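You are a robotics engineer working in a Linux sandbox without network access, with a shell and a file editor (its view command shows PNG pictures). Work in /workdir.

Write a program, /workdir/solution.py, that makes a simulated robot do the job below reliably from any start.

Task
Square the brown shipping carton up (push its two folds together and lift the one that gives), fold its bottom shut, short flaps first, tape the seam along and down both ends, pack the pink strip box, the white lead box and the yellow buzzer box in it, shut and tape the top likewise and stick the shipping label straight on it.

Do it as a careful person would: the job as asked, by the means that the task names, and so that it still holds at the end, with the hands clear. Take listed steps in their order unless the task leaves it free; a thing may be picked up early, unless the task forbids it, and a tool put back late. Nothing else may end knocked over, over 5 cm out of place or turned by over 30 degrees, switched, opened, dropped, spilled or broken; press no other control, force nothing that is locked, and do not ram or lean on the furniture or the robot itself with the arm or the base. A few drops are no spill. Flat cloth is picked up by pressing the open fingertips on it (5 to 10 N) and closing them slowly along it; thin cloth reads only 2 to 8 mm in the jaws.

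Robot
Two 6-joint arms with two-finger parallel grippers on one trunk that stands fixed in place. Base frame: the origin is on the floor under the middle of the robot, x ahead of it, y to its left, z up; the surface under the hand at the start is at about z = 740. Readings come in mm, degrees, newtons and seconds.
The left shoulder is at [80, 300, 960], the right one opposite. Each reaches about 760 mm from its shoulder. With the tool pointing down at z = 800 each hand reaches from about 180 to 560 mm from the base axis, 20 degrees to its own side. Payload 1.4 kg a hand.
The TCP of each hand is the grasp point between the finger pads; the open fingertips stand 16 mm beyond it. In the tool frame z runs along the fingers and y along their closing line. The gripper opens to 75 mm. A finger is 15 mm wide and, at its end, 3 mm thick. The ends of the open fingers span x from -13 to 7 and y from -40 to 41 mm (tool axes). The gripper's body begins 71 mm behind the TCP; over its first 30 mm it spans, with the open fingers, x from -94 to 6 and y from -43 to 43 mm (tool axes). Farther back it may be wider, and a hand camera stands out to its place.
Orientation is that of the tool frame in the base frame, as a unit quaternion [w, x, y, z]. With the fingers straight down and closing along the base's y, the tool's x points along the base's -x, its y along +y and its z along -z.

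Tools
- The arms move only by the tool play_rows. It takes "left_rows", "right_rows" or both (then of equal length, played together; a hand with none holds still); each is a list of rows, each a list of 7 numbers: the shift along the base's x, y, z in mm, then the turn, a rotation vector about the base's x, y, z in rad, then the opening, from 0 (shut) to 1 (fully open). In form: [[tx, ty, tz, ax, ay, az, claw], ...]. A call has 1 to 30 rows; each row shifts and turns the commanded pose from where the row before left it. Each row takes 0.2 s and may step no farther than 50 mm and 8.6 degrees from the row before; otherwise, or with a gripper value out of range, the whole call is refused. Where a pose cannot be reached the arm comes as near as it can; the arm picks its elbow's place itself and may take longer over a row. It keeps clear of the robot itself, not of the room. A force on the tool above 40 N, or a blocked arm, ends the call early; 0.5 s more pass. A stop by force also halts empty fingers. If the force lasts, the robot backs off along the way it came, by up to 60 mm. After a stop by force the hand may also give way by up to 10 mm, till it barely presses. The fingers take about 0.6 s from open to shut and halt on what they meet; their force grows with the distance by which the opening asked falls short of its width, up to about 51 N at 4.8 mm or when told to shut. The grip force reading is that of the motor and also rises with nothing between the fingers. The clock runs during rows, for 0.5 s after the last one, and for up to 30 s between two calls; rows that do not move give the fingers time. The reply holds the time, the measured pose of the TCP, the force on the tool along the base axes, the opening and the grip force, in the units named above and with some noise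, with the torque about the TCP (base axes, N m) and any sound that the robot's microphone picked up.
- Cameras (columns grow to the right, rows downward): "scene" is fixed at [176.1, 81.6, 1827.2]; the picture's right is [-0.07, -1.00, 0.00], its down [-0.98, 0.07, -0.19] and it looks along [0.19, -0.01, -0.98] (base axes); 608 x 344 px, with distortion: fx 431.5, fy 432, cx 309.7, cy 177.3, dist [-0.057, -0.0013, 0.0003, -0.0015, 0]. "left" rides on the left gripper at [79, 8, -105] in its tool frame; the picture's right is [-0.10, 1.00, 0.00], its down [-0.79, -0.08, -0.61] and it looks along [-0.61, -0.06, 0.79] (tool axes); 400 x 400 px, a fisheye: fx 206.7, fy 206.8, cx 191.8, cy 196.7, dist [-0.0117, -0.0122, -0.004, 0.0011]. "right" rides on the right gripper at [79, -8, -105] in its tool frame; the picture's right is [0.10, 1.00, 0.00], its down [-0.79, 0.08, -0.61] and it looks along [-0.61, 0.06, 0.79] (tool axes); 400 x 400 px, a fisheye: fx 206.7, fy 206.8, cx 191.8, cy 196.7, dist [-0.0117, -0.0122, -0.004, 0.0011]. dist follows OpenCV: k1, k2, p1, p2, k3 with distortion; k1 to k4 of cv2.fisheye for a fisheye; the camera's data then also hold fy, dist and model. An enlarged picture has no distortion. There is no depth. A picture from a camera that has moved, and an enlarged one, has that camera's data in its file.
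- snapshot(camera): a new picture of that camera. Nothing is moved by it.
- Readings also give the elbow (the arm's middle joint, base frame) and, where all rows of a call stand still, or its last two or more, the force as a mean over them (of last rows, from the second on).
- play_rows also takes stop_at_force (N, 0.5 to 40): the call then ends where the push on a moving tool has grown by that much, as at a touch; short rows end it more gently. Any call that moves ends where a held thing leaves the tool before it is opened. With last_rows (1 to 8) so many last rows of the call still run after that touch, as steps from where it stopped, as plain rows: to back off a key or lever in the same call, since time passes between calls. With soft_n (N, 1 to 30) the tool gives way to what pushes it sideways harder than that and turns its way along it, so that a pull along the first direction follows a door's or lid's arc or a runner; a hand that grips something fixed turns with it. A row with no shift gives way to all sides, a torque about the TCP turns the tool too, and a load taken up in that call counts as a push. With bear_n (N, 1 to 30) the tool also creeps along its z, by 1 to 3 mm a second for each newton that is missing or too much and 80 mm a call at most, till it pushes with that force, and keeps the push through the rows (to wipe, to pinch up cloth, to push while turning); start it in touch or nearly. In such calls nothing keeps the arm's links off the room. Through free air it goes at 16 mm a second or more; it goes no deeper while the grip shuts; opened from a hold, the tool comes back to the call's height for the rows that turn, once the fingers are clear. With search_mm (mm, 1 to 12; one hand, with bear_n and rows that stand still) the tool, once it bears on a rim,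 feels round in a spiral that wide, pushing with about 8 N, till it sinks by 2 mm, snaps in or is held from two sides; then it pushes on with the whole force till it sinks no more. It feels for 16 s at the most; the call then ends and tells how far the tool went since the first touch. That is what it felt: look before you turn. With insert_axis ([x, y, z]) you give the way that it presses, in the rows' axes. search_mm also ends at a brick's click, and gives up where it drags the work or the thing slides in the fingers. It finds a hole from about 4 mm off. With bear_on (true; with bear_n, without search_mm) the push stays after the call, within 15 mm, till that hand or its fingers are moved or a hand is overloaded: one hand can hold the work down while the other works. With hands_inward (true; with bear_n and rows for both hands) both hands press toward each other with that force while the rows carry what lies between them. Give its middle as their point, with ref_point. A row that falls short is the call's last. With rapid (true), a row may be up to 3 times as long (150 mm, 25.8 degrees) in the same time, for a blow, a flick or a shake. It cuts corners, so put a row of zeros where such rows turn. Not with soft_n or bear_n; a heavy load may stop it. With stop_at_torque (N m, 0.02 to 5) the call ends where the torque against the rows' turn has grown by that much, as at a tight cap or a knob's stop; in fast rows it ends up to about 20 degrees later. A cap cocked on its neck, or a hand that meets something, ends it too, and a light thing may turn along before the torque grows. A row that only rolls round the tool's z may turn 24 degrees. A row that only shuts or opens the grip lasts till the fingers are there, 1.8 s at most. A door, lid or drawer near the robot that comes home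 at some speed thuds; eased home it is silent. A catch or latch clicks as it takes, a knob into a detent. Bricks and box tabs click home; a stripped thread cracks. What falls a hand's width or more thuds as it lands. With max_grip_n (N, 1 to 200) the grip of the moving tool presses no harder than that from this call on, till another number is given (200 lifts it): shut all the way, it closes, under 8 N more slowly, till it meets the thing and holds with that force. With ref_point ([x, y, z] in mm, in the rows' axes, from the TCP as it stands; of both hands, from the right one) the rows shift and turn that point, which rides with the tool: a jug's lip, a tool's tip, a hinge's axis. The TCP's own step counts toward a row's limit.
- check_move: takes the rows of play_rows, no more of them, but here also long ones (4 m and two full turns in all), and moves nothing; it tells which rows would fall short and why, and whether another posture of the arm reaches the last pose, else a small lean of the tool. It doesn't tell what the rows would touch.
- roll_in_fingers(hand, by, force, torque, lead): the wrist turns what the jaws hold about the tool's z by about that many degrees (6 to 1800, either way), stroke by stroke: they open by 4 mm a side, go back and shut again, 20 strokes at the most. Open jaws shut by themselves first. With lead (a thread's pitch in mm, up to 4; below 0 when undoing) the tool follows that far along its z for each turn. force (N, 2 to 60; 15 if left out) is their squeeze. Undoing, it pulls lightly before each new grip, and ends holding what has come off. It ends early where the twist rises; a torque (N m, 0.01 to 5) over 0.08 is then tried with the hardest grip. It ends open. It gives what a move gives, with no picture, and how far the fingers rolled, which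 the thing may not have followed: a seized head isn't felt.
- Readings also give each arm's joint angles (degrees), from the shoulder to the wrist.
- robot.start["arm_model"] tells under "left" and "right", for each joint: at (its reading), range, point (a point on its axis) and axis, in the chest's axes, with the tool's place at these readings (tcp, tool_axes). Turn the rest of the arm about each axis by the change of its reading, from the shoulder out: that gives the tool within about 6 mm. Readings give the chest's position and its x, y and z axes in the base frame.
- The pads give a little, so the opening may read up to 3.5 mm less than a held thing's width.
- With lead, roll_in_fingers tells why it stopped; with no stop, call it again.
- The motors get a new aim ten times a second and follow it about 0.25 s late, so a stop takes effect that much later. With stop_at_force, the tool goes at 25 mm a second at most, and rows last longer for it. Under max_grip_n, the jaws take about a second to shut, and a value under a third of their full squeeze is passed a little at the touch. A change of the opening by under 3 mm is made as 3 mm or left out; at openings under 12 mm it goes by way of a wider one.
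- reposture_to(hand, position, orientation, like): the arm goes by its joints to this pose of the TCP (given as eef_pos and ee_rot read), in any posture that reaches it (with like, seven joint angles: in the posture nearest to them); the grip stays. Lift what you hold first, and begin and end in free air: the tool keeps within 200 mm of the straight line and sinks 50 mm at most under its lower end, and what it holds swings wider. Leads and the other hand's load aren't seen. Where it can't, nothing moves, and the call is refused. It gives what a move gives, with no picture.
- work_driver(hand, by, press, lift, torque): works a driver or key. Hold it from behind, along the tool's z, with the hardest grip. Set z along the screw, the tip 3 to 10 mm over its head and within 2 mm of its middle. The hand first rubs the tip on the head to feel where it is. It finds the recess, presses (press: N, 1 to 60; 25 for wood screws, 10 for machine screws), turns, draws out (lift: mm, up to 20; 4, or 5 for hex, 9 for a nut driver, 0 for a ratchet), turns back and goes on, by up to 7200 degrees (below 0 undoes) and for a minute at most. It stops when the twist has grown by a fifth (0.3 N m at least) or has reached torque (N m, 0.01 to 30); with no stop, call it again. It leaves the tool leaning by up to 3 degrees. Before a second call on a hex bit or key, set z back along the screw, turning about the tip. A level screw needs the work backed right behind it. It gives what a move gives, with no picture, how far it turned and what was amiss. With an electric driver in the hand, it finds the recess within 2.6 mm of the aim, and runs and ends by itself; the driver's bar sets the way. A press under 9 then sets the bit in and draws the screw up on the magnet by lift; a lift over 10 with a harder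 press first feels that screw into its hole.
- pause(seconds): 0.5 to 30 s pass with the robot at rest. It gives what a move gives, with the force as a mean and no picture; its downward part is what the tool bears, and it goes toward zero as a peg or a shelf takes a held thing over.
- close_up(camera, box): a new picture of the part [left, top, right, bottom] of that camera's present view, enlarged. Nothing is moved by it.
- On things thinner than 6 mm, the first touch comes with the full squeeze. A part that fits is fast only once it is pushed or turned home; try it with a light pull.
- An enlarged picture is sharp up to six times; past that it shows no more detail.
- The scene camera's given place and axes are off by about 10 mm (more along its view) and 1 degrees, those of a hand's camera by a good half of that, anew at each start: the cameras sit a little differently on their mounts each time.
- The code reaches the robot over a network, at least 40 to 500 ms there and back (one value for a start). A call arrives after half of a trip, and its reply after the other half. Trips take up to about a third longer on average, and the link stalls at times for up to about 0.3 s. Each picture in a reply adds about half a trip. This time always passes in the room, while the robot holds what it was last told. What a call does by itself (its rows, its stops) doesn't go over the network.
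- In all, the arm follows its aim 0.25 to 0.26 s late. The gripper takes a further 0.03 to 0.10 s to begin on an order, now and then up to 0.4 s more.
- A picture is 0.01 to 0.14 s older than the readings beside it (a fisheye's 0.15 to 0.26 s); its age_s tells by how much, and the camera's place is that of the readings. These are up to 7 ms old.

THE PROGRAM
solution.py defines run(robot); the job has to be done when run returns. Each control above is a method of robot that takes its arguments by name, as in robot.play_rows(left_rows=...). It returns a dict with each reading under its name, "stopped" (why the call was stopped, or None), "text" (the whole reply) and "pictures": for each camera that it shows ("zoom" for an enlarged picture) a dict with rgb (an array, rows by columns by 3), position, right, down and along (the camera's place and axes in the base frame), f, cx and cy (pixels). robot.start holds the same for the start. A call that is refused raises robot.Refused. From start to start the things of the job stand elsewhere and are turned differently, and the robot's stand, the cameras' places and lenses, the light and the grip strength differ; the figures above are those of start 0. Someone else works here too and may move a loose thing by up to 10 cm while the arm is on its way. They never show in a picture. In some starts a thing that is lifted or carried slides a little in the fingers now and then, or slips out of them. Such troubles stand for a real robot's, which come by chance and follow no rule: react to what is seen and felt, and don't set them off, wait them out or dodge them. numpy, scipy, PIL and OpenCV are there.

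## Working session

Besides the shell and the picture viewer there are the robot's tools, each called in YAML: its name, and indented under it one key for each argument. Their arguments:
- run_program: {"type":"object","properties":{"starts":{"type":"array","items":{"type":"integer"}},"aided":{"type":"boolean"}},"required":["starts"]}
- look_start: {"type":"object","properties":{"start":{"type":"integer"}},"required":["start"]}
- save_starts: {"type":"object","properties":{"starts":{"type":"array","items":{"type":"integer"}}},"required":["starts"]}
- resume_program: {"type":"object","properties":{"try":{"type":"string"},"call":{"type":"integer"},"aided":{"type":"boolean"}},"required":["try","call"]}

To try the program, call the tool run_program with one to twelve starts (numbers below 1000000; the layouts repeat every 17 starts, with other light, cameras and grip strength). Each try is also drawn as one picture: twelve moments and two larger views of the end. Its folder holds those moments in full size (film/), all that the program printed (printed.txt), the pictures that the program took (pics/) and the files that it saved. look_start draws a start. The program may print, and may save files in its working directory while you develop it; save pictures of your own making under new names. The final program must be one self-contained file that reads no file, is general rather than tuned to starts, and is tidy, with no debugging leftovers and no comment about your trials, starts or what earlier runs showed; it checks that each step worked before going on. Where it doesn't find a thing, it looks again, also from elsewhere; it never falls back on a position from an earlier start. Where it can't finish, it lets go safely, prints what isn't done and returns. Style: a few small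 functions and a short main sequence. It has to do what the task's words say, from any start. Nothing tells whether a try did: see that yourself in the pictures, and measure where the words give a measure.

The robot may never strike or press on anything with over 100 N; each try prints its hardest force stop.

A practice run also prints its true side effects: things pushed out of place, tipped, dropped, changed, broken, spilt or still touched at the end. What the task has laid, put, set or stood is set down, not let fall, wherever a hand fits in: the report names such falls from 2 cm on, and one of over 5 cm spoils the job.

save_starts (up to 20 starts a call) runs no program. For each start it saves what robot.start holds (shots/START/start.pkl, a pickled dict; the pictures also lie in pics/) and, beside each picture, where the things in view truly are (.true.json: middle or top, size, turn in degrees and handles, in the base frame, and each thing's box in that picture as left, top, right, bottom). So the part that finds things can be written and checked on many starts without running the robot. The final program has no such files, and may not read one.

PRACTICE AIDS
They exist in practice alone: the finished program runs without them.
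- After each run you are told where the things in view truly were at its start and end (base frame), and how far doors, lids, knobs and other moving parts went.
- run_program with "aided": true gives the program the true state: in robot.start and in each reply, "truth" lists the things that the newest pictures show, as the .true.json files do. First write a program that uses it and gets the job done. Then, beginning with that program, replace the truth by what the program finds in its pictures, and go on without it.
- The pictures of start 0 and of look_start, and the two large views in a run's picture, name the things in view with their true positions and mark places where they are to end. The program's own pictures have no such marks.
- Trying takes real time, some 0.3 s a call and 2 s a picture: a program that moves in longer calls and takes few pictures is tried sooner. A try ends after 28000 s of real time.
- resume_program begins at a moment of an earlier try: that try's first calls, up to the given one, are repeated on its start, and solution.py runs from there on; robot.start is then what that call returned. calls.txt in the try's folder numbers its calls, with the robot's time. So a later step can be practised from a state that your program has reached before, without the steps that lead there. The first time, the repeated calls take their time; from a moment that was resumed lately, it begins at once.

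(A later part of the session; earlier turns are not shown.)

```bash
cd /workdir; cat fin/rig.py fin/world.py
```

```text
from kin import *
from cam import *
from plan import *

JOINT_LAG = vec(0.3, 1.0, 0.9, 0.7, 0.9, 0.6)
JOINT_GIVE = vec(0.06, 0.085, 0.06, 0.42, 0.65, 0.5)
JOINT_SPRING = np.radians(vec(80, 80, 80, 10, 10, 10))
MOST_TRIM = vec(3.5, 3.5, 3.5, 14, 14, 8)
TIP = vec(-3, 0, 16)


class Failed(Exception):
    """A step of the job did not work."""


def check(fine, what):
    if not fine:
        raise Failed(what)


def weight_torques(hand, q):
    """Rough torque (N m) of the arm's own weight about each joint."""
    T, points, directions = chain(hand, q)
    masses = vec(1.3, 0.9, 0.45, 0.35, 0.55, 0.1)
    places = np.vstack([(points[1:4] + points[2:5]) / 2, apply(T, [(-44, 0, -150), (-44, 0, -90), (70, 0, -110)])])
    first = [0, 0, 1, 2, 3, 4]
    moments = np.array([masses[k:] @ (places[k:] - points[j]) for j, k in enumerate(first)])
    return 0.00981 * (moments[:, 0] * directions[:, 1] - moments[:, 1] * directions[:, 0])


class Arm:
    """One arm: its calibration, its aim, the push it keeps up and what was last commanded."""

    def __init__(self, hand, reply):
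        self.hand = hand
        self.offset, self.mount = np.zeros(6), np.eye(4)
        self.claw = min(1.0, reply[hand + '_grip_width'] / 75)
        self.point, self.weight, self.weight_at, self.held = TIP, 0.0, np.zeros(3), ()
        self.read(reply)
        self.rest_here(reply)

    def rest_here(self, reply):
        """At the start and after a stop, the commanded pose is the measured one."""
        self.sent = read_pose(reply, self.hand)
        self.push, self.lead, self.trim = np.zeros(3), np.zeros(6), np.zeros(6)
        self.aim = self.at()

    def read(self, reply):
        self.q = read_joints(reply, self.hand)
        self.width, self.force = reply[self.hand + '_grip_width'], np.array(reply[self.hand + '_wrist_force'])

    def error(self, q):
        return self.offset + JOINT_GIVE * weight_torques(self.hand, q)

    def strain(self):
        """Degrees by which the joints trail their command beyond friction."""
        trail = joints_for(self.hand, self.sent)[0] - self.q
        return trail - np.clip(trail, -JOINT_LAG, JOINT_LAG)

    def at(self):
        """Where the tool truly is."""
        return chain(self.hand, self.q + self.error(self.q) - JOINT_GIVE * JOINT_SPRING * self.strain())[0]

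    def motor_joints(self, T):
        q = joints_for(self.hand, T)[0]
        return q - self.error(q)

    def margin(self, T):
        q, free = joints_for(self.hand, T)
        q = q - self.offset
        return min((q - JOINT_LOW).min(), (JOINT_HIGH - q).min()) + min(0.0, free + 2)

    def effort(self, q, push):
        """Extra joint angles that make the tool push with this force and bear its load."""
        T, points, directions = chain(self.hand, q)
        moments = np.cross(apply(T, self.point) - points, push) + np.cross(apply(T, self.weight_at) - points, self.weight * Z)
        return (moments * directions).sum(1) / 1000 * (1 / JOINT_SPRING + JOINT_GIVE)

    def command(self, T, push):
        """The pose to command, led a little so that joint friction does not leave the tool behind."""
        q = self.motor_joints(T)
        self.lead = np.clip(self.lead + np.clip(4 * (q - self.motor_joints(self.aim)), -1.2, 1.2), -JOINT_LAG, JOINT_LAG)
        self.aim, self.push = T, push
        return self.pose_for(q + self.lead + self.trim + self.effort(q, push))

    def pose_for(self, q):
        return chain(self.hand, np.clip(q, JOINT_LOW + 0.7, JOINT_HIGH - 0.7))[0]

    def row(self, T):
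        step = np.r_[T[:3, 3] - self.sent[:3, 3], rotvec(T[:3, :3] @ self.sent[:3, :3].T), self.claw]
        self.sent = T
        return step.tolist()


class Rig:
    def __init__(self, robot):
        self.robot, self.reply = robot, robot.start
        self.arms = {hand: Arm(hand, robot.start) for hand in SIDE}
        self.blocks, self.things, self.moved, self.scene_shift = {}, {}, False, np.eye(4)
        self.scene = self.edge = self.wall = self.carton = self.gun_home = self.gun_grip = None

    def send(self, commands, **options):
        """Play commanded poses, one a row; steps that are too long for a row are split."""
        fine = {h: [self.arms[h].sent] for h in commands}
        for goals in zip(*commands.values()):
            starts = [poses[-1] for poses in fine.values()]
            parts = int(max(max(gap(a, b) / vec(48, 8.3)) for a, b in zip(starts, goals))) + 1
            for poses, a, b in zip(fine.values(), starts, goals):
                poses += [blend(a, b, (k + 1) / parts) for k in range(parts)]
        for i in range(1, len(poses), 30):
            rows = {h + '_rows': [self.arms[h].row(T) for T in fine[h][i:i + 30]] for h in fine}
            self.reply = self.robot.play_rows(**rows, **options)
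            stop, self.moved = self.reply['stopped'] or '', True
            for arm in self.arms.values():
                arm.read(self.reply)
            if 'left the tool' in stop:
                log('LOOSE', stop)  #D
                done = min(i + int(re.search(r'row (\d+)', stop)[1]), len(poses) - 1)
                rest = {h: fine[h][done:] if h in fine else [arm.sent] * (len(poses) - done) for h, arm in self.arms.items()}
                for h, arm in self.arms.items():
                    arm.sent = read_pose(self.reply, h)
                return self.send(rest, **options)
            if stop or 'out of reach' in self.reply['text']:
                log('STOP', stop or [l for l in self.reply['text'].split('\n') if 'reach' in l])  #D
                for h in SIDE if stop else fine:
                    self.arms[h].rest_here(self.reply)
                return False
        return True

    def move(self, paths, claw=None, push=None, speed=100.0, spin=25.0, rest=0, **options):
        """Both hands pass their poses together, at mm and degrees a second at most, and build up a push."""
        size = max(len(p) if isinstance(p, list) else 1 for p in paths.values())

        def spread(first, values):
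            values = [first] + (values if isinstance(values, list) else [values])
            return values + values[-1:] * (size + 1 - len(values))
        pushes = {h: spread(self.arms[h].push, (push or {}).get(h, self.arms[h].push)) for h in paths}
        paths = {h: spread(self.arms[h].aim, p) for h, p in paths.items()}
        seconds = [max(max(*(gap(paths[h][k], paths[h][k + 1]) / vec(speed, spin)),
                           np.linalg.norm(pushes[h][k + 1] - pushes[h][k]) / 20, 1e-4) for h in paths) for k in range(size)]
        clock = np.r_[0, np.cumsum(seconds)]
        marks = np.interp(np.linspace(0, clock[-1], int(np.ceil(clock[-1] / 0.2)) + 1)[1:], clock, np.arange(size + 1))
        marks = [(min(int(m), size - 1), m - min(int(m), size - 1)) for m in list(marks) + [size] * rest]
        commands = {}
        for h, p in paths.items():
            arm, f = self.arms[h], pushes[h]
            arm.claw = (claw or {}).get(h, arm.claw)
            poses = [blend(p[k], p[k + 1], s) for k, s in marks]
            worst = min(poses, key=arm.margin)
            log('UNREACHABLE', h, worst[:3, 3], joints_for(h, worst)) if arm.margin(worst) < 0 else 0  #D
            check(arm.margin(worst) > min(0, arm.margin(arm.aim)) - 9, 'the %s hand cannot reach its place' % h)
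            commands[h] = [arm.command(T, f[k] + s * (f[k + 1] - f[k])) for T, (k, s) in zip(poses, marks)]
        return self.send(commands, **options)

    def swing(self, goals, claw=None):
        """A move through free air, straight in the joints."""
        ends = {h: (joints_for(h, self.arms[h].aim)[0], joints_for(h, T)[0]) for h, T in goals.items()}
        paths = {h: [chain(h, a + (b - a) * s)[0] for s in np.linspace(0, 1, 9)[1:]] for h, (a, b) in ends.items()}
        return self.move(paths, claw, speed=170, spin=32)

    def room(self, hand, skip=()):
        """A function that tells how far spheres of this arm keep from everything known."""
        other = self.arms['left' if hand == 'right' else 'right']
        others = whole_arm(other.hand, other.aim, other.width, other.held)
        blocks = FIXED + [b for name, b in self.blocks.items() if name not in skip]
        return lambda spheres: clearance(spheres, blocks, others)

    def travel(self, hand, goal, claw=None, speed=170, spin=35):
        """A planned move through free air."""
        arm = self.arms[hand]
        width = max(arm.width, 75 * (claw or 0))
        way, free = plan_path(joints_for(hand, arm.aim)[0], joints_for(hand, goal)[0], lambda q: balls(hand, q, width, arm.held), self.room(hand))
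        log('TIGHT', hand, free, goal[:3, 3]) if free < 0 else 0  #D
        return self.move({hand: [chain(hand, q)[0] for q in way]}, None if claw is None else {hand: claw}, speed=speed, spin=spin)

    def settle(self, *hands, within=2.0, tries=3):
        """Small corrections in free air until the tools are at their aims."""
        for _ in range(tries):
            commands = {}
            for h in hands:
                arm = self.arms[h]
                if np.linalg.norm(apply(arm.at(), arm.point) - apply(arm.aim, arm.point)) > within:
                    goal = arm.motor_joints(arm.aim)
                    held = arm.trim + arm.effort(goal, arm.push)
                    miss, pull = goal - arm.q, joints_for(h, arm.sent)[0] - held - arm.q
                    way = np.sign(miss)
                    lead = way * np.clip(way * pull, 0.7 * JOINT_LAG, 3 * JOINT_LAG)
                    arm.lead = np.where(np.abs(miss) > 0.15, lead, pull - miss)
                    commands[h] = [arm.pose_for(goal + arm.lead + held)]
            if not commands:
                break
            self.send(commands)

    def firm(self, paths, push=None, bearing=None, limit=1.0, **options):
        """Like move, but after each pose the command is led by what the tools lag, except along a bearing direction."""
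        for goals in zip(*paths.values()):
            if not self.move(dict(zip(paths, goals)), push=push, **options):
                return False
            for h in paths:
                arm, free = self.arms[h], (bearing or {}).get(h, np.zeros(3))
                off = apply(arm.at(), arm.point) - apply(arm.aim, arm.point)
                miss = arm.motor_joints(shifted(arm.aim, free * (free @ off))) - arm.q
                arm.trim = np.clip(arm.trim + 0.8 * (miss - np.clip(miss, -0.3, 0.3)), -limit * MOST_TRIM, limit * MOST_TRIM)
        return True

    def relax(self, *hands):
        for h in hands:
            self.arms[h].trim = np.zeros(6)

    def grip(self, claw, **options):
        for h, opening in claw.items():
            self.arms[h].claw = opening
        return self.send({h: [self.arms[h].sent] for h in claw}, **options)

    def look(self, camera, box=None):
        """A picture, taken at rest, with the camera's corrected pose."""
        if self.moved and camera in self.arms:
            self.reply, self.moved = self.robot.pause(seconds=0.5), False
            for arm in self.arms.values():
                arm.read(self.reply)
        if box is None:
            reply = self.robot.snapshot(camera=camera)
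        else:
            reply = self.robot.close_up(camera=camera, box=[int(b) for b in box])
        view = View(reply['pictures'][camera if box is None else 'zoom'])
        view.camera, view.given = camera, view.T
        view.arms = {h: copy.copy(arm) for h, arm in self.arms.items()}
        view.truth, view.time = reply.get('truth'), self.reply['time']  #D
        self.correct(view)
        return view

    def correct(self, view):
        if view.camera in view.arms:
            arm = view.arms[view.camera]
            view.T = arm.at() @ inv(chain(arm.hand, arm.q)[0]) @ view.given @ arm.mount
        else:
            view.T = self.scene_shift @ view.given
from hands import *
from cal import *
from track import *

PARK = (12, -18, 105, 65, 0, 0)
LOOKS = [(15, 12, 163, -62, -64, -85), (-61, 25, 145, -74, 38, -85), (-25, 58, 31, 69, -22, -107), (-64, 22, 72, 76, 36, -89),
         (-36, 17, 99, 49, -1, -27), (-14, 16, 100, 39, 0, 0), (-61, 54, 58, 75, 41, -16), (-28, 43, 38, 76, 8, 88),
         (-58, 26, 69, 77, 10, 103), (-64, -2, 160, -52, 44, 72), (5, 15, 158, -73, -58, 92), (21, -15, 135, 29, -60, 107),
         (9, -1, 120, 46, 1, 17)]
UNKNOWN_ROOM = {'things': (pose((0, 0, TABLE)), (2000, 2000, 78)), 'wall': (pose((0, 990, 1000)), (2000, 500, 1000)),
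                'leaflet': (pose((510, 0, TABLE), turn(Y, 30)) @ pose((200, 0, 150)), (200, 420, 170))}
BULK = {'flat': ((0, 0, 0), FLAT), 'gun': ((0, 0, 0), vec(307, 125, 58)), 'label': ((13, 0, -38), vec(142, 118, 78)),
        **{name: ((0, 0, 0), size) for name, size in BOXES.items()}}
NONE = np.zeros(3)


def go_to_posture(rig, hand, q=PARK):
    side = SIDE[hand]
    rig.travel(hand, chain(hand, vec(*q) * (side, 1, 1, 1, side, side))[0], 1, speed=220, spin=40)


def close_up(rig, point, radius):
    """The scene camera's enlarged picture of a place, in a list that is empty if it does not see the place."""
    middle, size = rig.scene.project(point), vec(*rig.scene.rgb.shape[1::-1])
    half = size / size[1] * radius * scale_at(rig.scene, point)
    low, high = (middle - half).clip(0, size), (middle + half).clip(0, size)
    return [rig.look('scene', np.r_[low, high])] if (high - low > half).all() else []


def glance(rig, point, radius=190):
    """Pictures of a place from all the cameras that face it."""
    views = close_up(rig, point, radius)
    for hand, arm in rig.arms.items():
        sight = apply(inv(arm.at()), point) - (79, 0, -105)
        if unit(sight) @ (-0.61, 0, 0.79) > 0.5 and np.linalg.norm(sight) < 560:
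            views.append(rig.look(hand))
    return views


def look_round(rig, hands, postures=LOOKS):
    views = []
    for hand in hands:
        for q in postures:
            go_to_posture(rig, hand, q)
            views.append(rig.look(hand))
        go_to_posture(rig, hand)
    return views


def remember(rig, name, T):
    shift, size = BULK[name]
    rig.things[name], rig.blocks[name] = T, (T @ pose(shift), size / 2)
    return T


def free_hands(rig):
    return [hand for hand, arm in rig.arms.items() if not arm.held and not arm.push.any() and (arm.claw > 0 or arm.width < 1)]


def look_down(rig, hand, point):
    """Bring a hand's camera over a place."""
    def over(way):
        return natural(hand, point + way[0] * Z - way[1] * unit((point - arm_base(hand)) * (1, 1, 0)), way[2])
    ways = itertools.product((150, 200, 250), (-40, 0, 50, 100), (0, 15, 30, 45))
    way, value = choose(ways, lambda w: 0.02 * w[0] + 0.03 * abs(w[1] + 40) + 0.05 * w[2], lambda w: ease(rig, hand, [over(w)], solid(rig), 75))
    if value > 0:
        rig.travel(hand, over(way), 1)


def searches(rig, near, radius):
    """Pictures for finding a thing, ever more thoroughly, each with the pose round which to search."""
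    if near is not None:
        yield glance(rig, near[:3, 3], radius), near
        for hand in sorted(free_hands(rig), key=lambda hand: -SIDE[hand] * near[1, 3])[:1]:
            look_down(rig, hand, near[:3, 3])
            yield glance(rig, near[:3, 3], radius + 110), near
    views = look_round(rig, free_hands(rig), LOOKS[2:9]) + [rig.look('scene')]
    yield views, near
    yield views, None


def locate(rig, name):
    """Look at a thing again; if it is not where it was, look for it from elsewhere."""
    for views, near in searches(rig, rig.things.get(name), 200 if name in ('flat', 'gun') else 130):
        T = FINDERS[name](views, near, rig.edge)
        noted(rig, name, views, T)  #D
        if T is not None:
            return remember(rig, name, T)
    raise Failed('cannot find the ' + name)


def survey(rig):
    """Look round with all cameras, calibrate the robot by what they see, and find the room and the things."""
    rig.blocks = dict(UNKNOWN_ROOM)
    for hand in SIDE:
        go_to_posture(rig, hand)
    rig.scene = rig.look('scene')
    views = [rig.scene]
    for place in ((740, 100, 880), (740, -100, 880), (390, 30, 745), (560, -380, 800), (450, 300, 770)):
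        views += close_up(rig, vec(*place), 150)
    views += look_round(rig, SIDE)
    marks = calibrate(rig, [view for view in views if view.camera == 'scene' or np.abs(view.arms[view.camera].strain()).max() < 1.5])
    for arm in rig.arms.values():
        arm.aim = arm.at()
    rig.edge, rig.wall = find_table(views)
    rig.blocks = {'wall': (pose((0, rig.wall + 500, 1000)), (2000, 500, 1000)), 'leaflet': find_leaflet(marks)}
    found = {name: find(views, None, rig.edge) for name, find in FINDERS.items()}
    align(rig, views, found)  #D
    for name in sorted(found, key=lambda name: found[name] is None):
        locate(rig, name) if found[name] is None else remember(rig, name, found[name])


def note_carton(rig, carton):
    rig.carton, rig.blocks['carton'] = carton, carton.block()
    return carton.S


def see_carton(rig, *loose, expected=None, **angles):
    """Measure where the carton is, and those of its angles that may have changed."""
    guess = (rig.carton if expected is None else Carton(expected, **rig.carton.angles)).changed(**angles)
    views = glance(rig, guess.block()[0][:3, 3])
    return note_carton(rig, fit_carton(rig, views, guess, loose))


def solid(rig, *skip):
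    return FIXED + [block for name, block in rig.blocks.items() if name not in skip]


def ease(rig, hand, poses, blocks, width=30, held=()):
    """The least of the degrees that the joints keep from their ends and of the millimetres that the hand keeps from blocks."""
    least = np.inf
    for T in poses:
        least = min(least, rig.arms[hand].margin(T))
        if least > -5:
            spheres = balls(hand, joints_for(hand, T)[0], width, held)
            least = min(least, clearance(spheres, blocks[1:]) + 6, clearance(spheres[4:], blocks[:1]) + 6)
    return least


def choose(options, cost, worth, enough=10):
    """The option whose worth, counted up to what is enough, most exceeds its cost; and that worth."""
    best = (-np.inf, None, None)
    for option in sorted(options, key=cost):
        if enough - cost(option) <= best[0]:
            break
        value = min(enough, worth(option))
        best = max(best, (value - cost(option), option, value), key=lambda b: b[0])
    return best[1:]


def site(rig, usual, poses, swivels=(0,), further=lambda S, blocks: np.inf):
    """The place near the usual one at which a carton stands free and the hands best take their poses; and a test for places that will do."""
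    blocks = solid(rig, 'carton', 'flat', *BOXES)

    def worth(S):
        rim = np.vstack([a + (np.roll(a, 1, 0) - a) * s for a in Carton(S, **usual.angles).corners() for s in (0, 0.5)])
        room = min(clearance(np.c_[rim, np.zeros(len(rim))], blocks[1:]) - 4, rim[:, 0].mean() - rig.edge - 70, further(S, blocks))
        return room if room < -15 else min(room, *(ease(rig, hand, own, blocks) for hand, own in poses(S).items()))
    changes = itertools.product(range(-80, 61, 10), range(-80, 61, 20), swivels)
    change, value = choose(changes, lambda c: 0.05 * np.linalg.norm(vec(*c) * (1, 1, 2)), lambda c: worth(slid(usual.S, c)))
    log('site', change, 'worth %.0f' % value)  #D
    goal = slid(usual.S, change)
    return goal, lambda S: (gap(S, goal) < vec(9, 3)).all() or (gap(S, goal) < vec(32, 9)).all() and worth(S) > value - 6


def reach(rig, poses, claw, *loose):
    """Bring the hands to their poses near the carton; they follow if it turns out to have moved."""
    for _ in range(4):
        S = rig.carton.S
        for hand, T in poses(S).items():
            rig.travel(hand, T, claw[hand] if isinstance(claw, dict) else claw)
        rig.settle(*poses(S))
        if (gap(S, see_carton(rig, *loose)) < vec(14, 7)).all():
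            return rig.carton.S
    raise Failed('the carton does not stay in place')


def reach_thing(rig, hand, name, hover, claw):
    """Bring a hand to its pose near a thing; it follows if the thing turns out to have moved."""
    for _ in range(4):
        T = rig.things[name]
        rig.travel(hand, hover(T), claw)
        rig.settle(hand)
        seen = locate(rig, name)
        if name in BOXES and seen[:3, 0] @ T[:3, 0] < 0:
            seen = remember(rig, name, slid(seen, (0, 0, 180)))
        if (gap(T, seen) < vec(14, 10)).all():
            return seen
    raise Failed('the %s does not stay in place' % name)


def lift(rig, *hands, by=45 * Z):
    rig.relax(*hands)
    rig.move({hand: shifted(rig.arms[hand].aim, by) for hand in hands}, push=dict.fromkeys(hands, NONE))


def arrived(rig, hand):
    """Whether a hand that went down got to its aim, rather than onto something."""
    arm = rig.arms[hand]
    off = arm.at()[:3, 3] - arm.aim[:3, 3]
    return off[2] < 6 and np.hypot(*off[:2]) < 8
```

```bash
cd /workdir; sed -n 305,416p fin/job.py
```

```text
        S = far_wall_frame(rig)
        way = {hand: [end_tool(S, hand, s[:3], *s[3:]) for s in SHORT_FOLD] for hand in hands}
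        push = {hand: [S[:3, :3] @ turn(Y, SIDE[hand] * a) @ (SIDE[hand] * f, 0, 0) for f, a in ((4, 0), (5, 10), (4, 35), (3, 65), (3, 90), (3, 105))] for hand in hands}
        rig.move({hand: way[hand][0] for hand in hands})
        rig.settle(*hands)
        rig.move({hand: way[hand][1:4] for hand in hands}, push={hand: push[hand][:3] for hand in hands}, speed=22)
        rig.move({hand: way[hand][4:] for hand in hands}, push={hand: push[hand][3:] for hand in hands}, speed=30)
        status(rig, 'short', hands)  #D
        rig.move({hand: [end_tool(S, hand, p, 42) for p in ((75, 0, 25), (150, 10, 70))] for hand in hands}, push=dict.fromkeys(hands, NONE), speed=70)
        rig.carton = Carton(S, **{**rig.carton.angles, 'walls': 90, **dict.fromkeys(hands, 62)})
        see_carton(rig, 'walls', *hands)
        if min(rig.carton.angles[hand] for hand in hands) > 42:
            return
    raise Failed('a short flap did not fold')


def take_far_flap(rig):
    left = rig.arms['left']
    for _ in range(3):
        S = reach(rig, lambda S: {'left': flap_tool(S, rig.carton.angles['far'], 66, 140)}, 0.75, 'far')
        rig.move({'left': flap_tool(S, rig.carton.angles['far'])}, speed=60)
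        rig.settle('left')
        rig.grip({'left': 0})
        status(rig, 'far flap', ['left'])  #D
        if 1.5 < left.width < 6:
            return
        rig.move({'left': flap_tool(S, rig.carton.angles['far'], 66, 140)}, {'left': 0.75})
    raise Failed('the long flap was not caught')


def fold_bottom_short_flaps(rig):
    fold_short_flaps(rig, 'left')
    take_far_flap(rig)
    S = rig.carton.S
    rig.grip({'right': 0.8})
    rig.move({'right': [end_tool(S, 'right', p, 42) for p in ((70, 77, 80), (120, 68, 92), (160, 45, 85))]}, push={'right': NONE})
    fold_short_flaps(rig, 'right')


def fold_top_short_flaps(rig):
    fold_short_flaps(rig, *SIDE)
    take_far_flap(rig)


def push_near_flap(rig):
    """Push the near flap round its crease, as hard as it needs, while the left hand holds against it."""
    left, right = rig.arms['left'], rig.arms['right']
    S = reach(rig, lambda S: {'right': shifted(near_tool(S, -14, 60), 40 * Z)}, 1, 'far', 'near')
    rig.move({'right': near_tool(S, -14, 60)})
    rig.settle('right')
    rig.move({'right': near_tool(S, 0, 60)}, speed=40)
    held, angle, force = inv(left.at()) @ S, 0, 6
    left.point = apply(held, (-20, 25, 19))
    for _ in range(14):
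        across, down = force * np.cos(np.radians(angle)), force * np.sin(np.radians(angle)) + 1.5
        rig.move({'right': near_tool(S, angle + 8, 60), 'left': left.aim}, push={'right': across * S[:3, 1] - down * Z, 'left': (2 - across) * S[:3, 1]}, speed=40)
        tip = apply(inv(left.at() @ held) @ right.at(), TIP) + 39 * Y
        reached = np.degrees(np.arctan2(tip[1] + 5, tip[2]))
        log('    near', '%.0f %.0f' % (reached, force), tip)  #D
        angle, force = max(angle, reached), np.clip(force + 0.25 * (angle + 7 - reached), 4, 12)
        if angle > 50:
            break
    rig.move({'left': left.aim, 'right': near_tool(S, 62, 52)}, push={'left': NONE, 'right': 2 * S[:3, 1] - 8 * Z}, speed=40)
    left.point = TIP
    S = see_carton(rig, 'far', 'near', near=60)
    check(rig.carton.angles['near'] > 40, 'the near long flap did not fold')
    return S


def fold_long_flaps(rig):
    """With the far flap in the left hand: fold it over the short flaps, push the near one after it and crease both."""
    left, S = rig.arms['left'], rig.carton.S
    goal, will_do = site(rig, Carton(seam_frame(405, -55, S[2, 3]), **rig.carton.angles), long_flap_poses, (0, -5, -10))
    if not will_do(S):
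        held = inv(S) @ left.aim
        rig.firm({'left': [blend(S, goal, s) @ held for s in (0.3, 0.6, 1, 1)]}, speed=60)
        rig.relax('left')
        see_carton(rig, expected=goal)
    S = reach(rig, lambda S: {'right': bridge_tool(S, (20, -34, 100))}, 0)
    rig.move({'right': bridge_tool(S, (-50, -44, 55)), 'left': flap_tool(S)})
    rig.settle('right')
    rig.move({'right': bridge_tool(S, (-52, -44, 2))}, push={'right': -4 * Z}, speed=40)
    rig.move({'left': [flap_tool(S, angle) for angle in (14, 27, 40)]}, push={'left': NONE}, spin=14)
    rig.move({'right': [bridge_tool(S, (-40, -44, 40)), bridge_tool(S, (20, -44, 100))]}, push={'right': NONE})
    rig.move({'left': [flap_tool(S, angle) for angle in (52, 62, 69)]}, spin=14)
    note_carton(rig, rig.carton.changed(far=68, left=89, right=89))
    S = push_near_flap(rig)
    rig.grip({'left': 16 / 75})
    rig.move({'left': [flap_tool(S, 68, 58, 112), flap_tool(S, 66, 62, 150)]}, speed=40)
    rig.move({'right': end_tool(S, 'right', (-10, 0, 3), 34)}, {'right': 40 / 75}, {'right': -14 * Z}, speed=30)
    see_carton(rig, 'far', 'near', near=90, far=90)  #D
    rig.move({'right': [end_tool(S, 'right', p, 34) for p in ((0, 0, 40), (40, 0, 85))]}, push={'right': NONE})
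    see_carton(rig, 'far', 'near', near=46, far=46)
    check(min(rig.carton.angles['near'], rig.carton.angles['far']) > 30, 'the long flaps did not fold')


def slide_carton(rig, goal, will_do):
    """Take the standing carton between the open jaws by two opposite edges and slide it to the goal."""
    def corners(S, out=0, up=0):
        return {hand: shifted(corner_tool(S, hand, out), up * Z) for hand in SIDE}

    def squeeze(S):
        return {hand: SIDE[hand] * 6 * S[:3, :3] @ unit((114, -79, 0)) for hand in SIDE}
    for _ in range(4):
        if will_do(rig.carton.S):
            return
        S = reach(rig, lambda S: corners(S, 42, 15), 0.75)
        rig.move(corners(S, 16))
        rig.settle(*SIDE)
        rig.move(corners(S), push=squeeze(S), speed=30)
        way = [blend(S, goal, s) for s in np.linspace(0, 1, 7)[1:]]
        rig.move({hand: [corners(G)[hand] for G in way] for hand in SIDE}, push={hand: [squeeze(G)[hand] for G in way] for hand in SIDE}, speed=60)
```

```bash
cd /workdir; cat fin/dev.py fin/track.py fin/carton.py fin/hands.py
```

```text
import pickle, os, time, traceback, sys
np.set_printoptions(precision=1,suppress=True,linewidth=200)
_logf=open('log.txt','w'); DEV={'n':0,'G':np.eye(4),'look':0,'step':''}
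def log(*a): print(*a,file=_logf,flush=True)
def status(rig,tag='',hands=SIDE):
    for h in hands:
        a=rig.arms[h]; T=a.at()
        log('  ',tag,'t%.0f'%rig.reply['time'],h[0],'at',T[:3,3],'err',T[:3,3]-a.aim[:3,3],'%.1fdeg'%gap(T,a.aim)[1],'F',a.force,'w',a.width)
class Counted:
    def __init__(s,robot): s.__dict__.update(_r=robot,start=robot.start,Refused=robot.Refused)
    def __getattr__(s,k):
        f=getattr(s._r,k)
        def g(**a):
            if k=='play_rows' and FILM and not a.pop('whole',0):
                n=len(a.get('left_rows') or a['right_rows'])
                for i in range(0,n,FILM):
                    r=g(whole=1,**{q:x[i:i+FILM] if q.endswith('rows') else x for q,x in a.items()}); spy(RIG[0],r)
                    if r['stopped']: break
                return r
            DEV['n']+=1; r=f(**a)
            for l in r['text'].split('\n'):
                if 'hear' in l and 'rip' not in l: log('     HEARD',l[:100])
            return r
        return g
RIG=[]
def spy(rig,r=None,tag=''):
    rig.moved=False
    for a in rig.arms.values(): a.read(r or rig.reply)
    V=close_up(rig,vec(380,0,840),260)+[rig.look(h) for h in SIDE if h[0] in SPY]; T=truths(V); c=rig.carton and true_carton(T,rig.carton,DEV['G']); keep('spy',V)
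    P=[apply(inv(under(c) if abs(c.S[2,1])>0.7 else c.S),apply(a.at(),a.point)).round() if c else a.at()[:3,3].round() for a in rig.arms.values()]
    log('     spy',tag,DEV['look'],c and show(c),'L',P[0],rig.arms['left'].force.round(),'R',P[1],rig.arms['right'].force.round())
def truths(views): return {t['name'].replace('brown shipping carton','c').strip():t for v in views for t in v.truth or []}
def true_things(T):
    o={k.split()[0]:pose(t['centre'],turn(Z,t['yaw'])) for k,t in T.items() if 'box' in k}
    if 'c inside' in T: t=T['c inside']; R=turn(Z,t['yaw']); o['flat']=pose(vec(*t['top'][:2],745)+44.5*R[:,1]+77*R[:,0],R)
    if 'red tape gun' in T: t=T['red tape gun']; o['gun']=pose(t['centre'],turn(Z,t['yaw']))
    if 'shipping label' in T: t=T['shipping label']; o['label']=pose(t['centre'],turn(Z,t['yaw']+90))
    return o
def yaw_of(T): return np.degrees(np.arctan2(T[1,0],T[0,0]))
def miss(k,F,T):
    p=180 if k in BOXES else 360
    return '%s %s'%(k,None) if F is None else '%s %s %.0f'%(k,F[:2,3].round(),yaw_of(F))+('' if T is None else ' err %s %.1f'%(F[:2,3]-(DEV['G']@T)[:2,3],(yaw_of(F)-yaw_of(DEV['G']@T)+p/2)%p-p/2))
def keep(name,views,**extra):
    os.makedirs('looks',exist_ok=True); DEV['look']+=1
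    V=[{**{k:x for k,x in v.__dict__.items() if k not in('colours','free')},'arms':{h:a.__dict__ for h,a in v.arms.items()}} for v in views]
    pickle.dump(dict(extra,views=V,G=DEV['G'],step=DEV['step'],n=DEV['n']),open('looks/%03d_%s.pkl'%(DEV['look'],name),'wb'))
def align(rig,views,F):
    T=true_things(truths(views)); ks=[k for k in F if F[k] is not None and k in T and gap(F[k],T[k])[0]<60]
    if len(ks)>2:
        A=np.array([F[k][:3,3] for k in ks]); B=np.array([T[k][:3,3] for k in ks]); a,b=A.mean(0),B.mean(0)
        R=turn(Z,np.degrees(np.arctan2(np.cross(B-b,A-a)[:,2].sum(),((A-a)*(B-b))[:,:2].sum()))); DEV['G']=pose((a-R@b)*(1,1,0),R)
    log('edge %.0f wall %.0f'%(rig.edge,rig.wall),'|'.join(miss(k,F[k],T.get(k)) for k in F))
def noted(rig,name,views,F):
    log('   #%d'%(DEV['look']+1),'t%.0f'%rig.reply['time'],miss(name,F,true_things(truths(views)).get(name)),[v.camera[0] for v in views]); keep(name,views,found=F,near=rig.things.get(name),thing=name)
def cparts(th):
    c,s=np.cos(np.radians(th)),np.sin(np.radians(th)); P={}
    for n,p,h in (('front',(-75*c,-75*s-2),50.5),('back',(75*c,75*s+2),50.5),('left',(-110-2*s,2*c),46.5),('right',(110+2*s,-2*c),46.5)):
        P['c %s wall'%n if n!='front' else 'c']=('centre',vec(p[0],0,p[1]))
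        P['c %s bottom flap'%n]=('pivot',vec(p[0],-h,p[1])); P['c %s top flap'%n]=('pivot',vec(p[0],h,p[1]))
    return P
def true_carton(T,guess,G):
    top=guess.angles['other']>45; last=DEV.setdefault('angles',{})
    last.update({k:t['now'] for k,t in T.items() if 'now' in t})
    th=next((T[k]['now'] if k!='c back wall' else 180-T[k]['now'] for k in ('c left wall','c right wall','c back wall') if k in T),last.get('th',2)); last['th']=th
    P=cparts(th); ks=[k for k in P if k in T]
    if len(ks)<3: return None
    A=[P[k][1] for k in ks]; B=[vec(*T[k][P[k][0]]) for k in ks]; a,b=np.mean(A,0),np.mean(B,0)
    A=[p-a for p in A]; B=[p-b for p in B]
    for k in ks:
        if 'flap' in k and k.split()[1] in('front','back'):
            A.append(X*60*(1 if k in('c back bottom flap','c front top flap') else -1)); B.append(60*vec(*T[k]['axis']))
    R=Rotation.align_vectors(np.array(B),np.array(A))[0].as_matrix(); K=G@pose(b-R@a,R)
    sx=1 if K[:3,0]@guess.S[:3,0]>0 else -1; z=Y*(1 if top else -1); y=np.cross(z,X*sx)
    S=K@pose(z*50.5,np.column_stack([X*sx,y,z])); e='top' if top else 'bottom'
    names=dict(far='back' if y[2]>0 else 'front',near='front' if y[2]>0 else 'back',right='right' if sx>0 else 'left',left='left' if sx>0 else 'right')
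    c=Carton(S,walls=180-th if top else th,other=guess.angles['other'],**{k:last.get('c %s %s flap'%(n,e),0) for k,n in names.items()})
    c.legs=[last.get('c %s %s flap'%(n,'bottom' if top else 'top'),0) for n in names.values()]; return c
def show(c): return '%s yaw %.1f tip %.0f '%(c.S[:3,3],yaw_of(c.S)+90,np.degrees(np.arccos(min(1,max(abs(c.S[2,2]),abs(c.S[2,1]))))))+' '.join('%s=%.0f'%(k[0],a) for k,a in c.angles.items() if k!='other')
def fit_carton(rig,views,guess,loose):
    T=truths(views); true=true_carton(T,guess,DEV['G']); tag='   #%d t%.0f %s'%(DEV['look']+1,rig.reply['time'],''.join(v.camera[0] for v in views))
    keep('carton',views,guess=(guess.S,guess.angles),loose=loose,true=true and (true.S,true.angles,true.legs),blocks=dict(rig.blocks))
    if REAL:
        c=track(views,guess,loose)
        log(tag,show(c),'fit %.2f'%(c.fit[0]/c.fit[1]),'| off' if true else '',*([c.S[:2,3]-true.S[:2,3],'%.1f'%(yaw_of(c.S)-yaw_of(true.S)),' '.join('%s%+.0f'%(k[0],a-true.angles[k]) for k,a in c.angles.items() if abs(a-true.angles[k])>4),'tip %s'%show(true).split('tip ')[1].split()[0]] if true else [])); return c
    if true is None: log(tag,'NO TRUTH'); return guess
    log(tag,show(true),'legs',np.round(true.legs),'| guess off',guess.S[:2,3]-true.S[:2,3],'%.0f'%(yaw_of(guess.S)-yaw_of(true.S)))
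    c=guess.changed(**{k:true.angles[k] for k in loose}); return c.changed(*(true.S@pose(-50*Z)-c.S@pose(-50*Z))[:2,3],yaw_of(true.S)-yaw_of(c.S))
def peek(rig,*cams):
    r=[rig.look(c) for c in cams]; return r,truths(r)
def gunlog(rig,S,tag):
    R=rig.arms['right']; s=''
    if tag in('ready','first half','down'):
        V,T=peek(rig,'right','scene'); keep('gun_held',V,grip=rig.gun_grip,S=S); g=T.get('red tape gun')
        if g: s='grip off %s'%apply(inv(R.at()@inv(rig.gun_grip)),apply(DEV['G'],g['centre']))
    log('    ',tag,'roller',apply(inv(S),apply(R.at(),R.point)),'F',S[:3,:3].T@R.force,'w',R.width,s)
def boxlog(rig):
    V,T=peek(rig,'left'); keep('packed',V,S=rig.carton.S)
    log('     boxes',*['%s %s %.0f tilt %s'%(k[:5],apply(inv(rig.carton.S)@DEV['G'],t['centre']).round(),t['yaw'],t.get('tilt')) for k,t in T.items() if 'box' in k])
def labellog(rig,tag):
    V,T=peek(rig,'right','scene'); keep('label_'+tag,V,S=rig.carton.S); t=T.get('shipping label'); R=rig.arms['right']
    log('     label',tag,t and (apply(inv(rig.carton.S)@DEV['G'],t['centre']).round(),'yaw',t['yaw']+yaw_of(DEV['G'])-yaw_of(rig.carton.S),'tilt',t.get('tilt')),'w',R.width)
def pack_state(rig):
    d={k:v for k,v in rig.__dict__.items() if k not in('robot','arms','scene','carton','reply')}
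    return dict(rig=d,arms={h:a.__dict__ for h,a in rig.arms.items()},scene=rig.scene and {k:v for k,v in rig.scene.__dict__.items() if k not in('arms','colours','free')},carton=rig.carton and (rig.carton.S,rig.carton.angles),dev=dict(DEV))
def run(robot):
    rig=Rig(Counted(robot)); first=0; RIG.append(rig)
    if RESUME:
        s=pickle.load(open('/workdir/runs/%s/ck%02d.pkl'%RESUME,'rb')); first=RESUME[1]; rig.__dict__.update(s['rig']); DEV.update(s['dev'])
        for h in SIDE: rig.arms[h].__dict__.update(s['arms'][h])
        rig.scene=View.__new__(View); rig.scene.__dict__.update(s['scene']); rig.carton=s['carton'] and Carton(s['carton'][0],**s['carton'][1])
    try:
        for k,step in enumerate(STEPS):
            if first<=k<=LAST:
                DEV['step']='%02d_%s'%(k,step.__name__); log('== %d %s call %d t%.0f'%(k,step.__name__,DEV['n'],rig.reply['time'])); pickle.dump(pack_state(rig),open('ck%02d.pkl'%k,'wb')); step(rig)
        log('DONE t%.0f'%rig.reply['time']); pickle.dump(pack_state(rig),open('ck%02d.pkl'%(min(LAST,len(STEPS))+1),'wb')); log('call',DEV['n'])
    except Failed as e: log('FAILED',e,'call',DEV['n'])
    except Exception: log('CRASH',traceback.format_exc()[-900:])
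from carton import *

EDGE_SPOTS = np.array([np.roll((1, side, along), 0) if k == 0 else (1, along, side) for k in (0, 1) for side in (-1, 1) for along in np.linspace(-0.86, 0.86, 7)], float)
EDGE_OUT = np.where(np.abs(EDGE_SPOTS) == 1, EDGE_SPOTS, 0) * (0, 1, 1)
EDGE_RUN = np.abs(EDGE_OUT[:, [0, 2, 1]])
CARTON = {'card': 1, 'tape': 0.8, 'green': -1, 'grey': -0.8, 'pink': -0.3, 'yellow': -0.3, 'red': -0.3}
TICKS = np.linspace(-1, 1, 41)
FEAT = __import__('collections').deque(maxlen=9)  #D
PAR = {**dict(h=1.0, g=100, b=0.4, i=0.25, o=0.1, p=1.5, s=2, q=0.22, n=250), **eval('dict(%s)' % __import__('os').environ.get('PAR', ''))}  #D
NAMES = ('x', 'y', 'yaw', 'walls', *FLAPS)


def depths(panels, eye, points):
    """How far behind each point its line of sight passes through each panel; inf where it misses."""
    normals = units(np.cross(panels[:, 1], panels[:, 2]))
    local = np.linalg.inv(np.stack([panels[:, 1], panels[:, 2], normals], 1))
    start, ways = (eye - panels[:, :1]) @ local, units(points - eye) @ local
    far = -start[..., 2] / (ways[..., 2] + 1e-9)
    hit = (np.abs(start + far[..., None] * ways).max(-1) < 1) & (far > 0)
    return np.where(hit, far - np.linalg.norm(points - eye, axis=1), np.inf)


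def edge_profiles(view, carton, reach):
    """For the edge spots that a view shows: their numbers, their directions across the edge, and how well the picture fits each shift that way."""
    panels, eye = carton.panels(), view.T[:3, 3]
    points, runs, outs = ((table @ panels).reshape(-1, 3) for table in (EDGE_SPOTS, EDGE_RUN, EDGE_OUT))
    normals = units(np.cross(runs, outs))
    across = units(np.cross(runs, points - eye))
    across *= np.sign((across * outs).sum(1))[:, None]
    points = points + 2 * np.abs((normals * across).sum(1))[:, None] * across
    beyond = depths(panels, eye, points + 3.5 * across)
    parallel = np.abs(normals[::len(EDGE_SPOTS)] @ normals.T) > 0.94
    px = view.project(points + np.array([0 * across, across, units(runs)]))
    shown = np.flatnonzero((beyond.min(0) > -12) & ~(parallel & (beyond < 25)).any(0) & (depths(panels, eye, points - 2.5 * across).min(0) > -25)
                           & np.isfinite(px).all((0, 2)) & (resample(view, view.free, points[None])[0] > 0.5))
    if not len(shown):
        return shown, across[shown], np.zeros((0, len(TICKS))), np.zeros(0), np.zeros(0)
    spot, step, run = (a[shown, None, None] for a in (px[0], px[1] - px[0], px[2] - px[0]))
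    scale = np.linalg.norm(step, axis=-1, keepdims=True)
    lines = spot + reach * TICKS[:, None] * step + vec(-2.5, 0, 2.5)[:, None, None] * run
    half = np.maximum(max(PAR['h'], reach / 20), 1.0 / scale) * step
    inner, outer = (cv2.remap(view.layers, (lines + s * half).reshape(len(shown), -1, 2).astype(np.float32), None, cv2.INTER_LINEAR).reshape(len(shown), 3, -1, 4) for s in (-1, 1))
    free = np.minimum(inner[..., 3], outer[..., 3]).min(1) > 0.99
    change = ((inner - outer)[..., :2].mean(1) ** 2).sum(-1)
    edge = change / (change + PAR['g']) * free
    card = (inner + outer)[..., 2].mean(1) / 2
    outline = np.isinf(beyond.min(0))[shown]
    behind = np.exp(-np.abs(TICKS[:, None] - TICKS) * 3) * (TICKS[:, None] > TICKS + 0.06) / 5
    weight = np.sqrt(np.linalg.norm(runs[shown], axis=1) / 60) * (0.8 if view.camera == 'scene' else np.minimum(1, scale.ravel() / 0.9))
    FEAT.append((view.camera, shown, outline, weight, edge, card, free, beyond.min(0)[shown], change))  #D
    inside, outside = (free - card) @ behind.T, card @ behind
    fit = edge - PAR['b'] * free - PAR['i'] * inside - PAR['o'] * outline[:, None] * outside
    return shown, across[shown], fit * weight[:, None], weight, outline


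def varied(carton, change):
    return carton.changed(*change[:3], **{name: carton.angles[name] + c for name, c in zip(NAMES[3:], change[3:])})


def strayed(carton, guess):
    """The change that leads from the guess to the carton."""
    turns = {name: carton.angles[name] for name in NAMES[3:]}
    S = guess.changed(**turns).S
    yaw = azimuth_of(turn(Z, -azimuth_of(S[:3, 0])) @ carton.S[:3, 0])
    return np.r_[(carton.S - S)[:2, 3], yaw, [turns[name] - guess.angles[name] for name in turns]]


def snug(views, carton, reach, guess, spread):
    """Shift the carton's edges by up to reach so that they fit the pictures best; also gives the fit."""
    spots = [(EDGE_SPOTS @ varied(carton, change).panels()).reshape(-1, 3) for change in np.eye(9, 8)]
    found = [edge_profiles(view, carton, reach) for view in views]
    shown, across, fits, weights, outline = (np.concatenate(part) for part in zip(*found))
    slopes = ((np.array(spots[:-1]) - spots[-1])[:, shown] * across).sum(2)
    fits = np.pad(gaussian_filter1d(fits, max(PAR['s'], 1.2 * 20 / reach), axis=1, mode='nearest'), ((0, 0), (1, 1)), 'minimum')
    rows, off = np.arange(len(shown)), strayed(carton, guess)

    def score(changes):
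        ticks = (changes @ slopes * (20 / reach) + 21.5).clip(0, 42).astype(int)
        return fits[rows, ticks].sum(1) - PAR['p'] * np.log1p(((off + changes) / spread) ** 2).sum(1)
    random = np.random.default_rng(0)
    middle, width = np.zeros(8), np.minimum(reach * vec(0.4, 0.4, 0.15, 0.2, 0.3, 0.3, 0.3, 0.3), spread)
    for _ in range(8):
        changes = middle + width * random.normal(size=(PAR['n'], 8))
        best = changes[np.argsort(-score(changes))[:20]]
        middle, width = best.mean(0), 0.3 * width + 0.7 * best.std(0)
    return varied(carton, middle), score(middle[None])[0], weights[outline > 0].sum()


def prepare(view):
    card = evidence(view, CARTON)
    logs = 100 * np.log(cv2.GaussianBlur(view.rgb.astype(np.float32), (0, 0), 0.7) + 8)
    view.layers = np.dstack([logs.mean(2), 1.5 * (logs[..., 0] - logs[..., 1]), card, view.free]).astype(np.float32)


def track(views, guess, loose):
    for view in views:
        prepare(view)
    spread = vec(12, 12, 4, *(25 if name in loose else 3 for name in NAMES[3:]))

    def best_of(cartons, *reaches):
        for reach in reaches:
            fits = sorted((snug(views, carton, reach, guess, spread) for carton in cartons), key=lambda fit: -fit[1])
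            cartons = [fit[0] for fit in fits[:max(2, len(fits) // 4)]]
        return fits[0]

    def unfolded(best):
        for name in loose:
            tried = best_of([best[0].changed(**{name: angle}) for angle in range(2, 104, 12)], 14)[0]
            best = best_of([best[0], tried, tried], 8)
        return best
    best = unfolded(best_of([guess, best_of([guess], 32)[0]], 14, 8))
    for yaw, enough in ((0, 0.2), (22, 0.1), (-22, 0.1)):
        if best[1] < enough * best[2]:
            starts = [guess, guess.changed(**best[0].angles)][:1 + bool(loose)]
            wide = [start.changed(x, y, yaw) for x, y in itertools.product(range(-90, 91, 36), repeat=2) for start in starts]
            best = max(best, unfolded(best_of(wide, 36, 22, 14, 8)), key=lambda fit: fit[1])
    carton = Carton(best[0].S, **{**guess.angles, **{name: best[0].angles[name] for name in loose}})
    carton.fit = best[1], best[2]
    return carton
from things import *

FLAPS = ('near', 'far', 'left', 'right')


class Carton:
    """The carton as seen from the opening S that is being worked on: the angle of its walls, of each flap, and of the flaps at the other end."""

    def __init__(self, S, **angles):
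        self.S, self.angles = S, {'walls': 90.0, 'other': 0.0, **dict.fromkeys(FLAPS, 0.0), **angles}

    def slant(self):
        """From the middle of the opening to the middle of the far wall."""
        return turn(Z, self.angles['walls']) @ (75, 0, 0) + 2 * Y

    def changed(self, x=0, y=0, yaw=0, **angles):
        """The carton slid on the table and with other angles; the near wall stays in place as the walls turn."""
        new = Carton(self.S, **{**self.angles, **angles})
        new.S = slid(self.S, (x, y, yaw)) @ pose(new.slant() - self.slant())
        return new

    def panels(self):
        """Walls and flaps, each as its middle and two half edges."""
        across = turn(Z, self.angles['walls']) @ X
        outward = np.cross(across, Z)
        sides = [(-self.slant(), 110 * X, -Y, 0), (self.slant(), 110 * X, Y, 0), (-110 * X - 2 * outward, 73 * across, -outward, 4), (110 * X + 2 * outward, 73 * across, outward, 4)]
        panels = []
        for name, (middle, half, out, sunk) in zip(FLAPS, sides):
            panels.append((middle - 50.5 * Z, half * 1.02, (50.5 - sunk) * Z))
            for angle, end in ((self.angles[name], 1), (self.angles['other'], -1)):
                flap = 38.5 * (np.cos(np.radians(angle)) * end * Z - np.sin(np.radians(angle)) * out)
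                panels.append((middle + (end * (50.5 - sunk) - 50.5) * Z + flap, half, flap))
        panels = np.array(panels) @ self.S[:3, :3].T
        panels[:, 0] += self.S[:3, 3]
        return panels

    def corners(self):
        panels = self.panels()
        return panels[:, :1] + vec((1, 1), (1, -1), (-1, -1), (-1, 1)) @ panels[:, 1:]

    def block(self):
        points = apply(inv(self.S), self.corners().reshape(-1, 3))
        return self.S @ pose((points.max(0) + points.min(0)) / 2), np.ptp(points, axis=0) / 2 + 2

    def turned_over(self):
        """The same carton, shut at this end, as seen from its other opening."""
        return Carton(self.S @ pose((0, 0, -101), turn(X, 180)), walls=180 - self.angles['walls'], other=90.0)
from rig import *

ROLLER = vec(141.5, -50.5, 0)
SHORT_FOLD = [(150, 40, 52, 26, 15), (105, 40, 52, 26, 15), (85, 40, 50, 26, 15), (70, 38, 44, 28, 15), (60, 22, 24, 32, 8), (56, 8, -3, 38, 3), (60, 0, -27, 42, 0)]


def tool(p, z, x=None, y=None, point=TIP):
    """Tool pose with the fingertips at p and the fingers along z."""
    R = axes(z, x=x, y=y)
    return pose(np.asarray(p, float) - R @ point, R)


def slanted(azimuth, tilt):
    """The direction that leans from straight down toward an azimuth."""
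    return turn(Z, azimuth) @ turn(Y, -tilt) @ -Z


def aimed(p, azimuth, tilt, roll=0):
    fingers = slanted(azimuth, tilt)
    return tool(p, fingers, x=turn(fingers, roll) @ -Z)


def azimuth_of(v):
    return np.degrees(np.arctan2(v[1], v[0]))


def natural(hand, p, tilt):
    """The hand leaning away from its shoulder."""
    return aimed(p, azimuth_of(p - arm_base(hand)), tilt)


def seam_frame(x, y, z, swivel=0):
    """Frame of a carton's opening: x along the seam to the right, y away from the robot."""
    return pose((x, y, z), turn(Z, swivel - 90))


def end_tool(S, hand, p, slope, lean=0):
    """A hand that reaches in from its own end of the opening S, jaws across the seam; p's x counts toward that end."""
    end = -SIDE[hand]
    R = turn(X, lean) @ axes(slanted(0, -end * slope), x=vec(end, 0, -1))
    return S @ pose(vec(*p) * (end, 1, 1) - R @ TIP, R)


def fold_tools(F, angle, out=(0, 0), up=0):
    """Both hands on the two folds of the lying carton, whose walls stand at this angle; F lies under its lower wall."""
    astride = np.interp(angle, (45, 86), (0, 1))
    fold = vec(111 + out[1] - 7 * astride, -25, 7 + up + 5 * astride) + turn(Y, -angle) @ (150, 0, 0)
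    right = tool(fold, slanted(0, -30 - angle / 8), x=-Y, point=TIP + (0, 9, 0))
    return {'left': F @ tool((-115 - out[0], -25, 2 + up), slanted(0, 35), x=-Y), 'right': F @ about(fold, right[:3, 1], -10) @ right}


def lip_tool(S, off, deep=22):
    """The left hand's jaws round the upper flap of a lying carton, coming from above and from the left."""
    along, across = turn(X, -28) @ -Z, turn(X, -28) @ Y
    return S @ pose((0, 77, 77) + along * deep + across * off, axes(along * np.cos(0.66) + X * np.sin(0.66), x=-X))


def hang_tool(S):
    """The left hand that holds the standing carton by its far flap."""
    return S @ pose((0, 77, 55), axes(slanted(0, 38), x=-X))


def wall_tool(S, angle, off=10, z=-20):
    """The left hand's far finger outside the left wall, which stands at this angle."""
    p = vec(-110, 75, z) + turn(Z, angle) @ (-100, off, 0)
    return end_tool(S, 'left', (-p[0], p[1] - 38, z), 48)


def flap_tool(S, angle=0, height=54, out=88):
    """The left hand's fingers astride the far flap, which is folded by this angle."""
    return about(apply(S, (0, 77, 0)), S[:3, 0], angle) @ end_tool(S, 'left', (out, 77, height), 69)


def bridge_tool(S, p):
    """The right hand lying over both short flaps."""
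    return S @ tool(p, slanted(194, 47), x=turn(Z, 14) @ (-1, 0, 1))


def near_tool(S, angle, height):
    """The open right hand's near fingertip on the near flap, which is folded by this angle."""
    return end_tool(S, 'right', vec(-25, -39, 0) + turn(X, -angle) @ (0, -5, height), 34)


def corner_tool(S, hand, out=0):
    """Open jaws round an upright edge of the carton: the far left one or the near right one."""
    end, swivel = -SIDE[hand], azimuth_of(S[:3, 1])
    outward = unit((end, -end, 0))
    azimuth, twist = (45 - 0.75 * swivel, 12 - 0.5 * swivel) if hand == 'left' else (20 - 0.6 * swivel, -8)
    return S @ tool(vec(end * 114, -end * 79, -26) + outward * (out - 21), slanted(azimuth_of(-outward) + azimuth, 48), y=-turn(Z, twist + 90) @ outward)


def clamp_tool(K, hand, out=0):
    """Open fingertips on an end wall of the carton whose middle is K."""
    end = -SIDE[hand]
    R = turn(X, -33) @ axes((-end * np.cos(0.244), np.sin(0.244), 0), x=Y)
    return K @ pose(vec(end * (114 + out), -25, 8) - R @ TIP, R)


def gun_at(S, along, height, lean):
    """Pose of the tape gun whose roller is at this place over the seam and which runs to the left."""
    R = turn(Y, lean) @ np.column_stack([-Z, X, -Y])
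    return S @ pose((along, 0, height) - R @ ROLLER, R)


def side_tool(S, p):
    """The left hand reaching onto the carton from its far side."""
    return aimed(apply(S, p), azimuth_of(S[:3, 1]) - 150, 55, -60)


def box_grip(size, off, tilt, deep=17):
    return tool((-off, 0, size[2] / 2 - deep), slanted(0, tilt), x=X)


def label_grip(azimuth, pitch, deep=14):
    return tool((deep - 57, 0, 0), slanted(azimuth, 90 - pitch), y=Z)


GRIP_TO_TAPE = tool((-42, -17, -5), slanted(0, 15), x=X, point=np.zeros(3))
```

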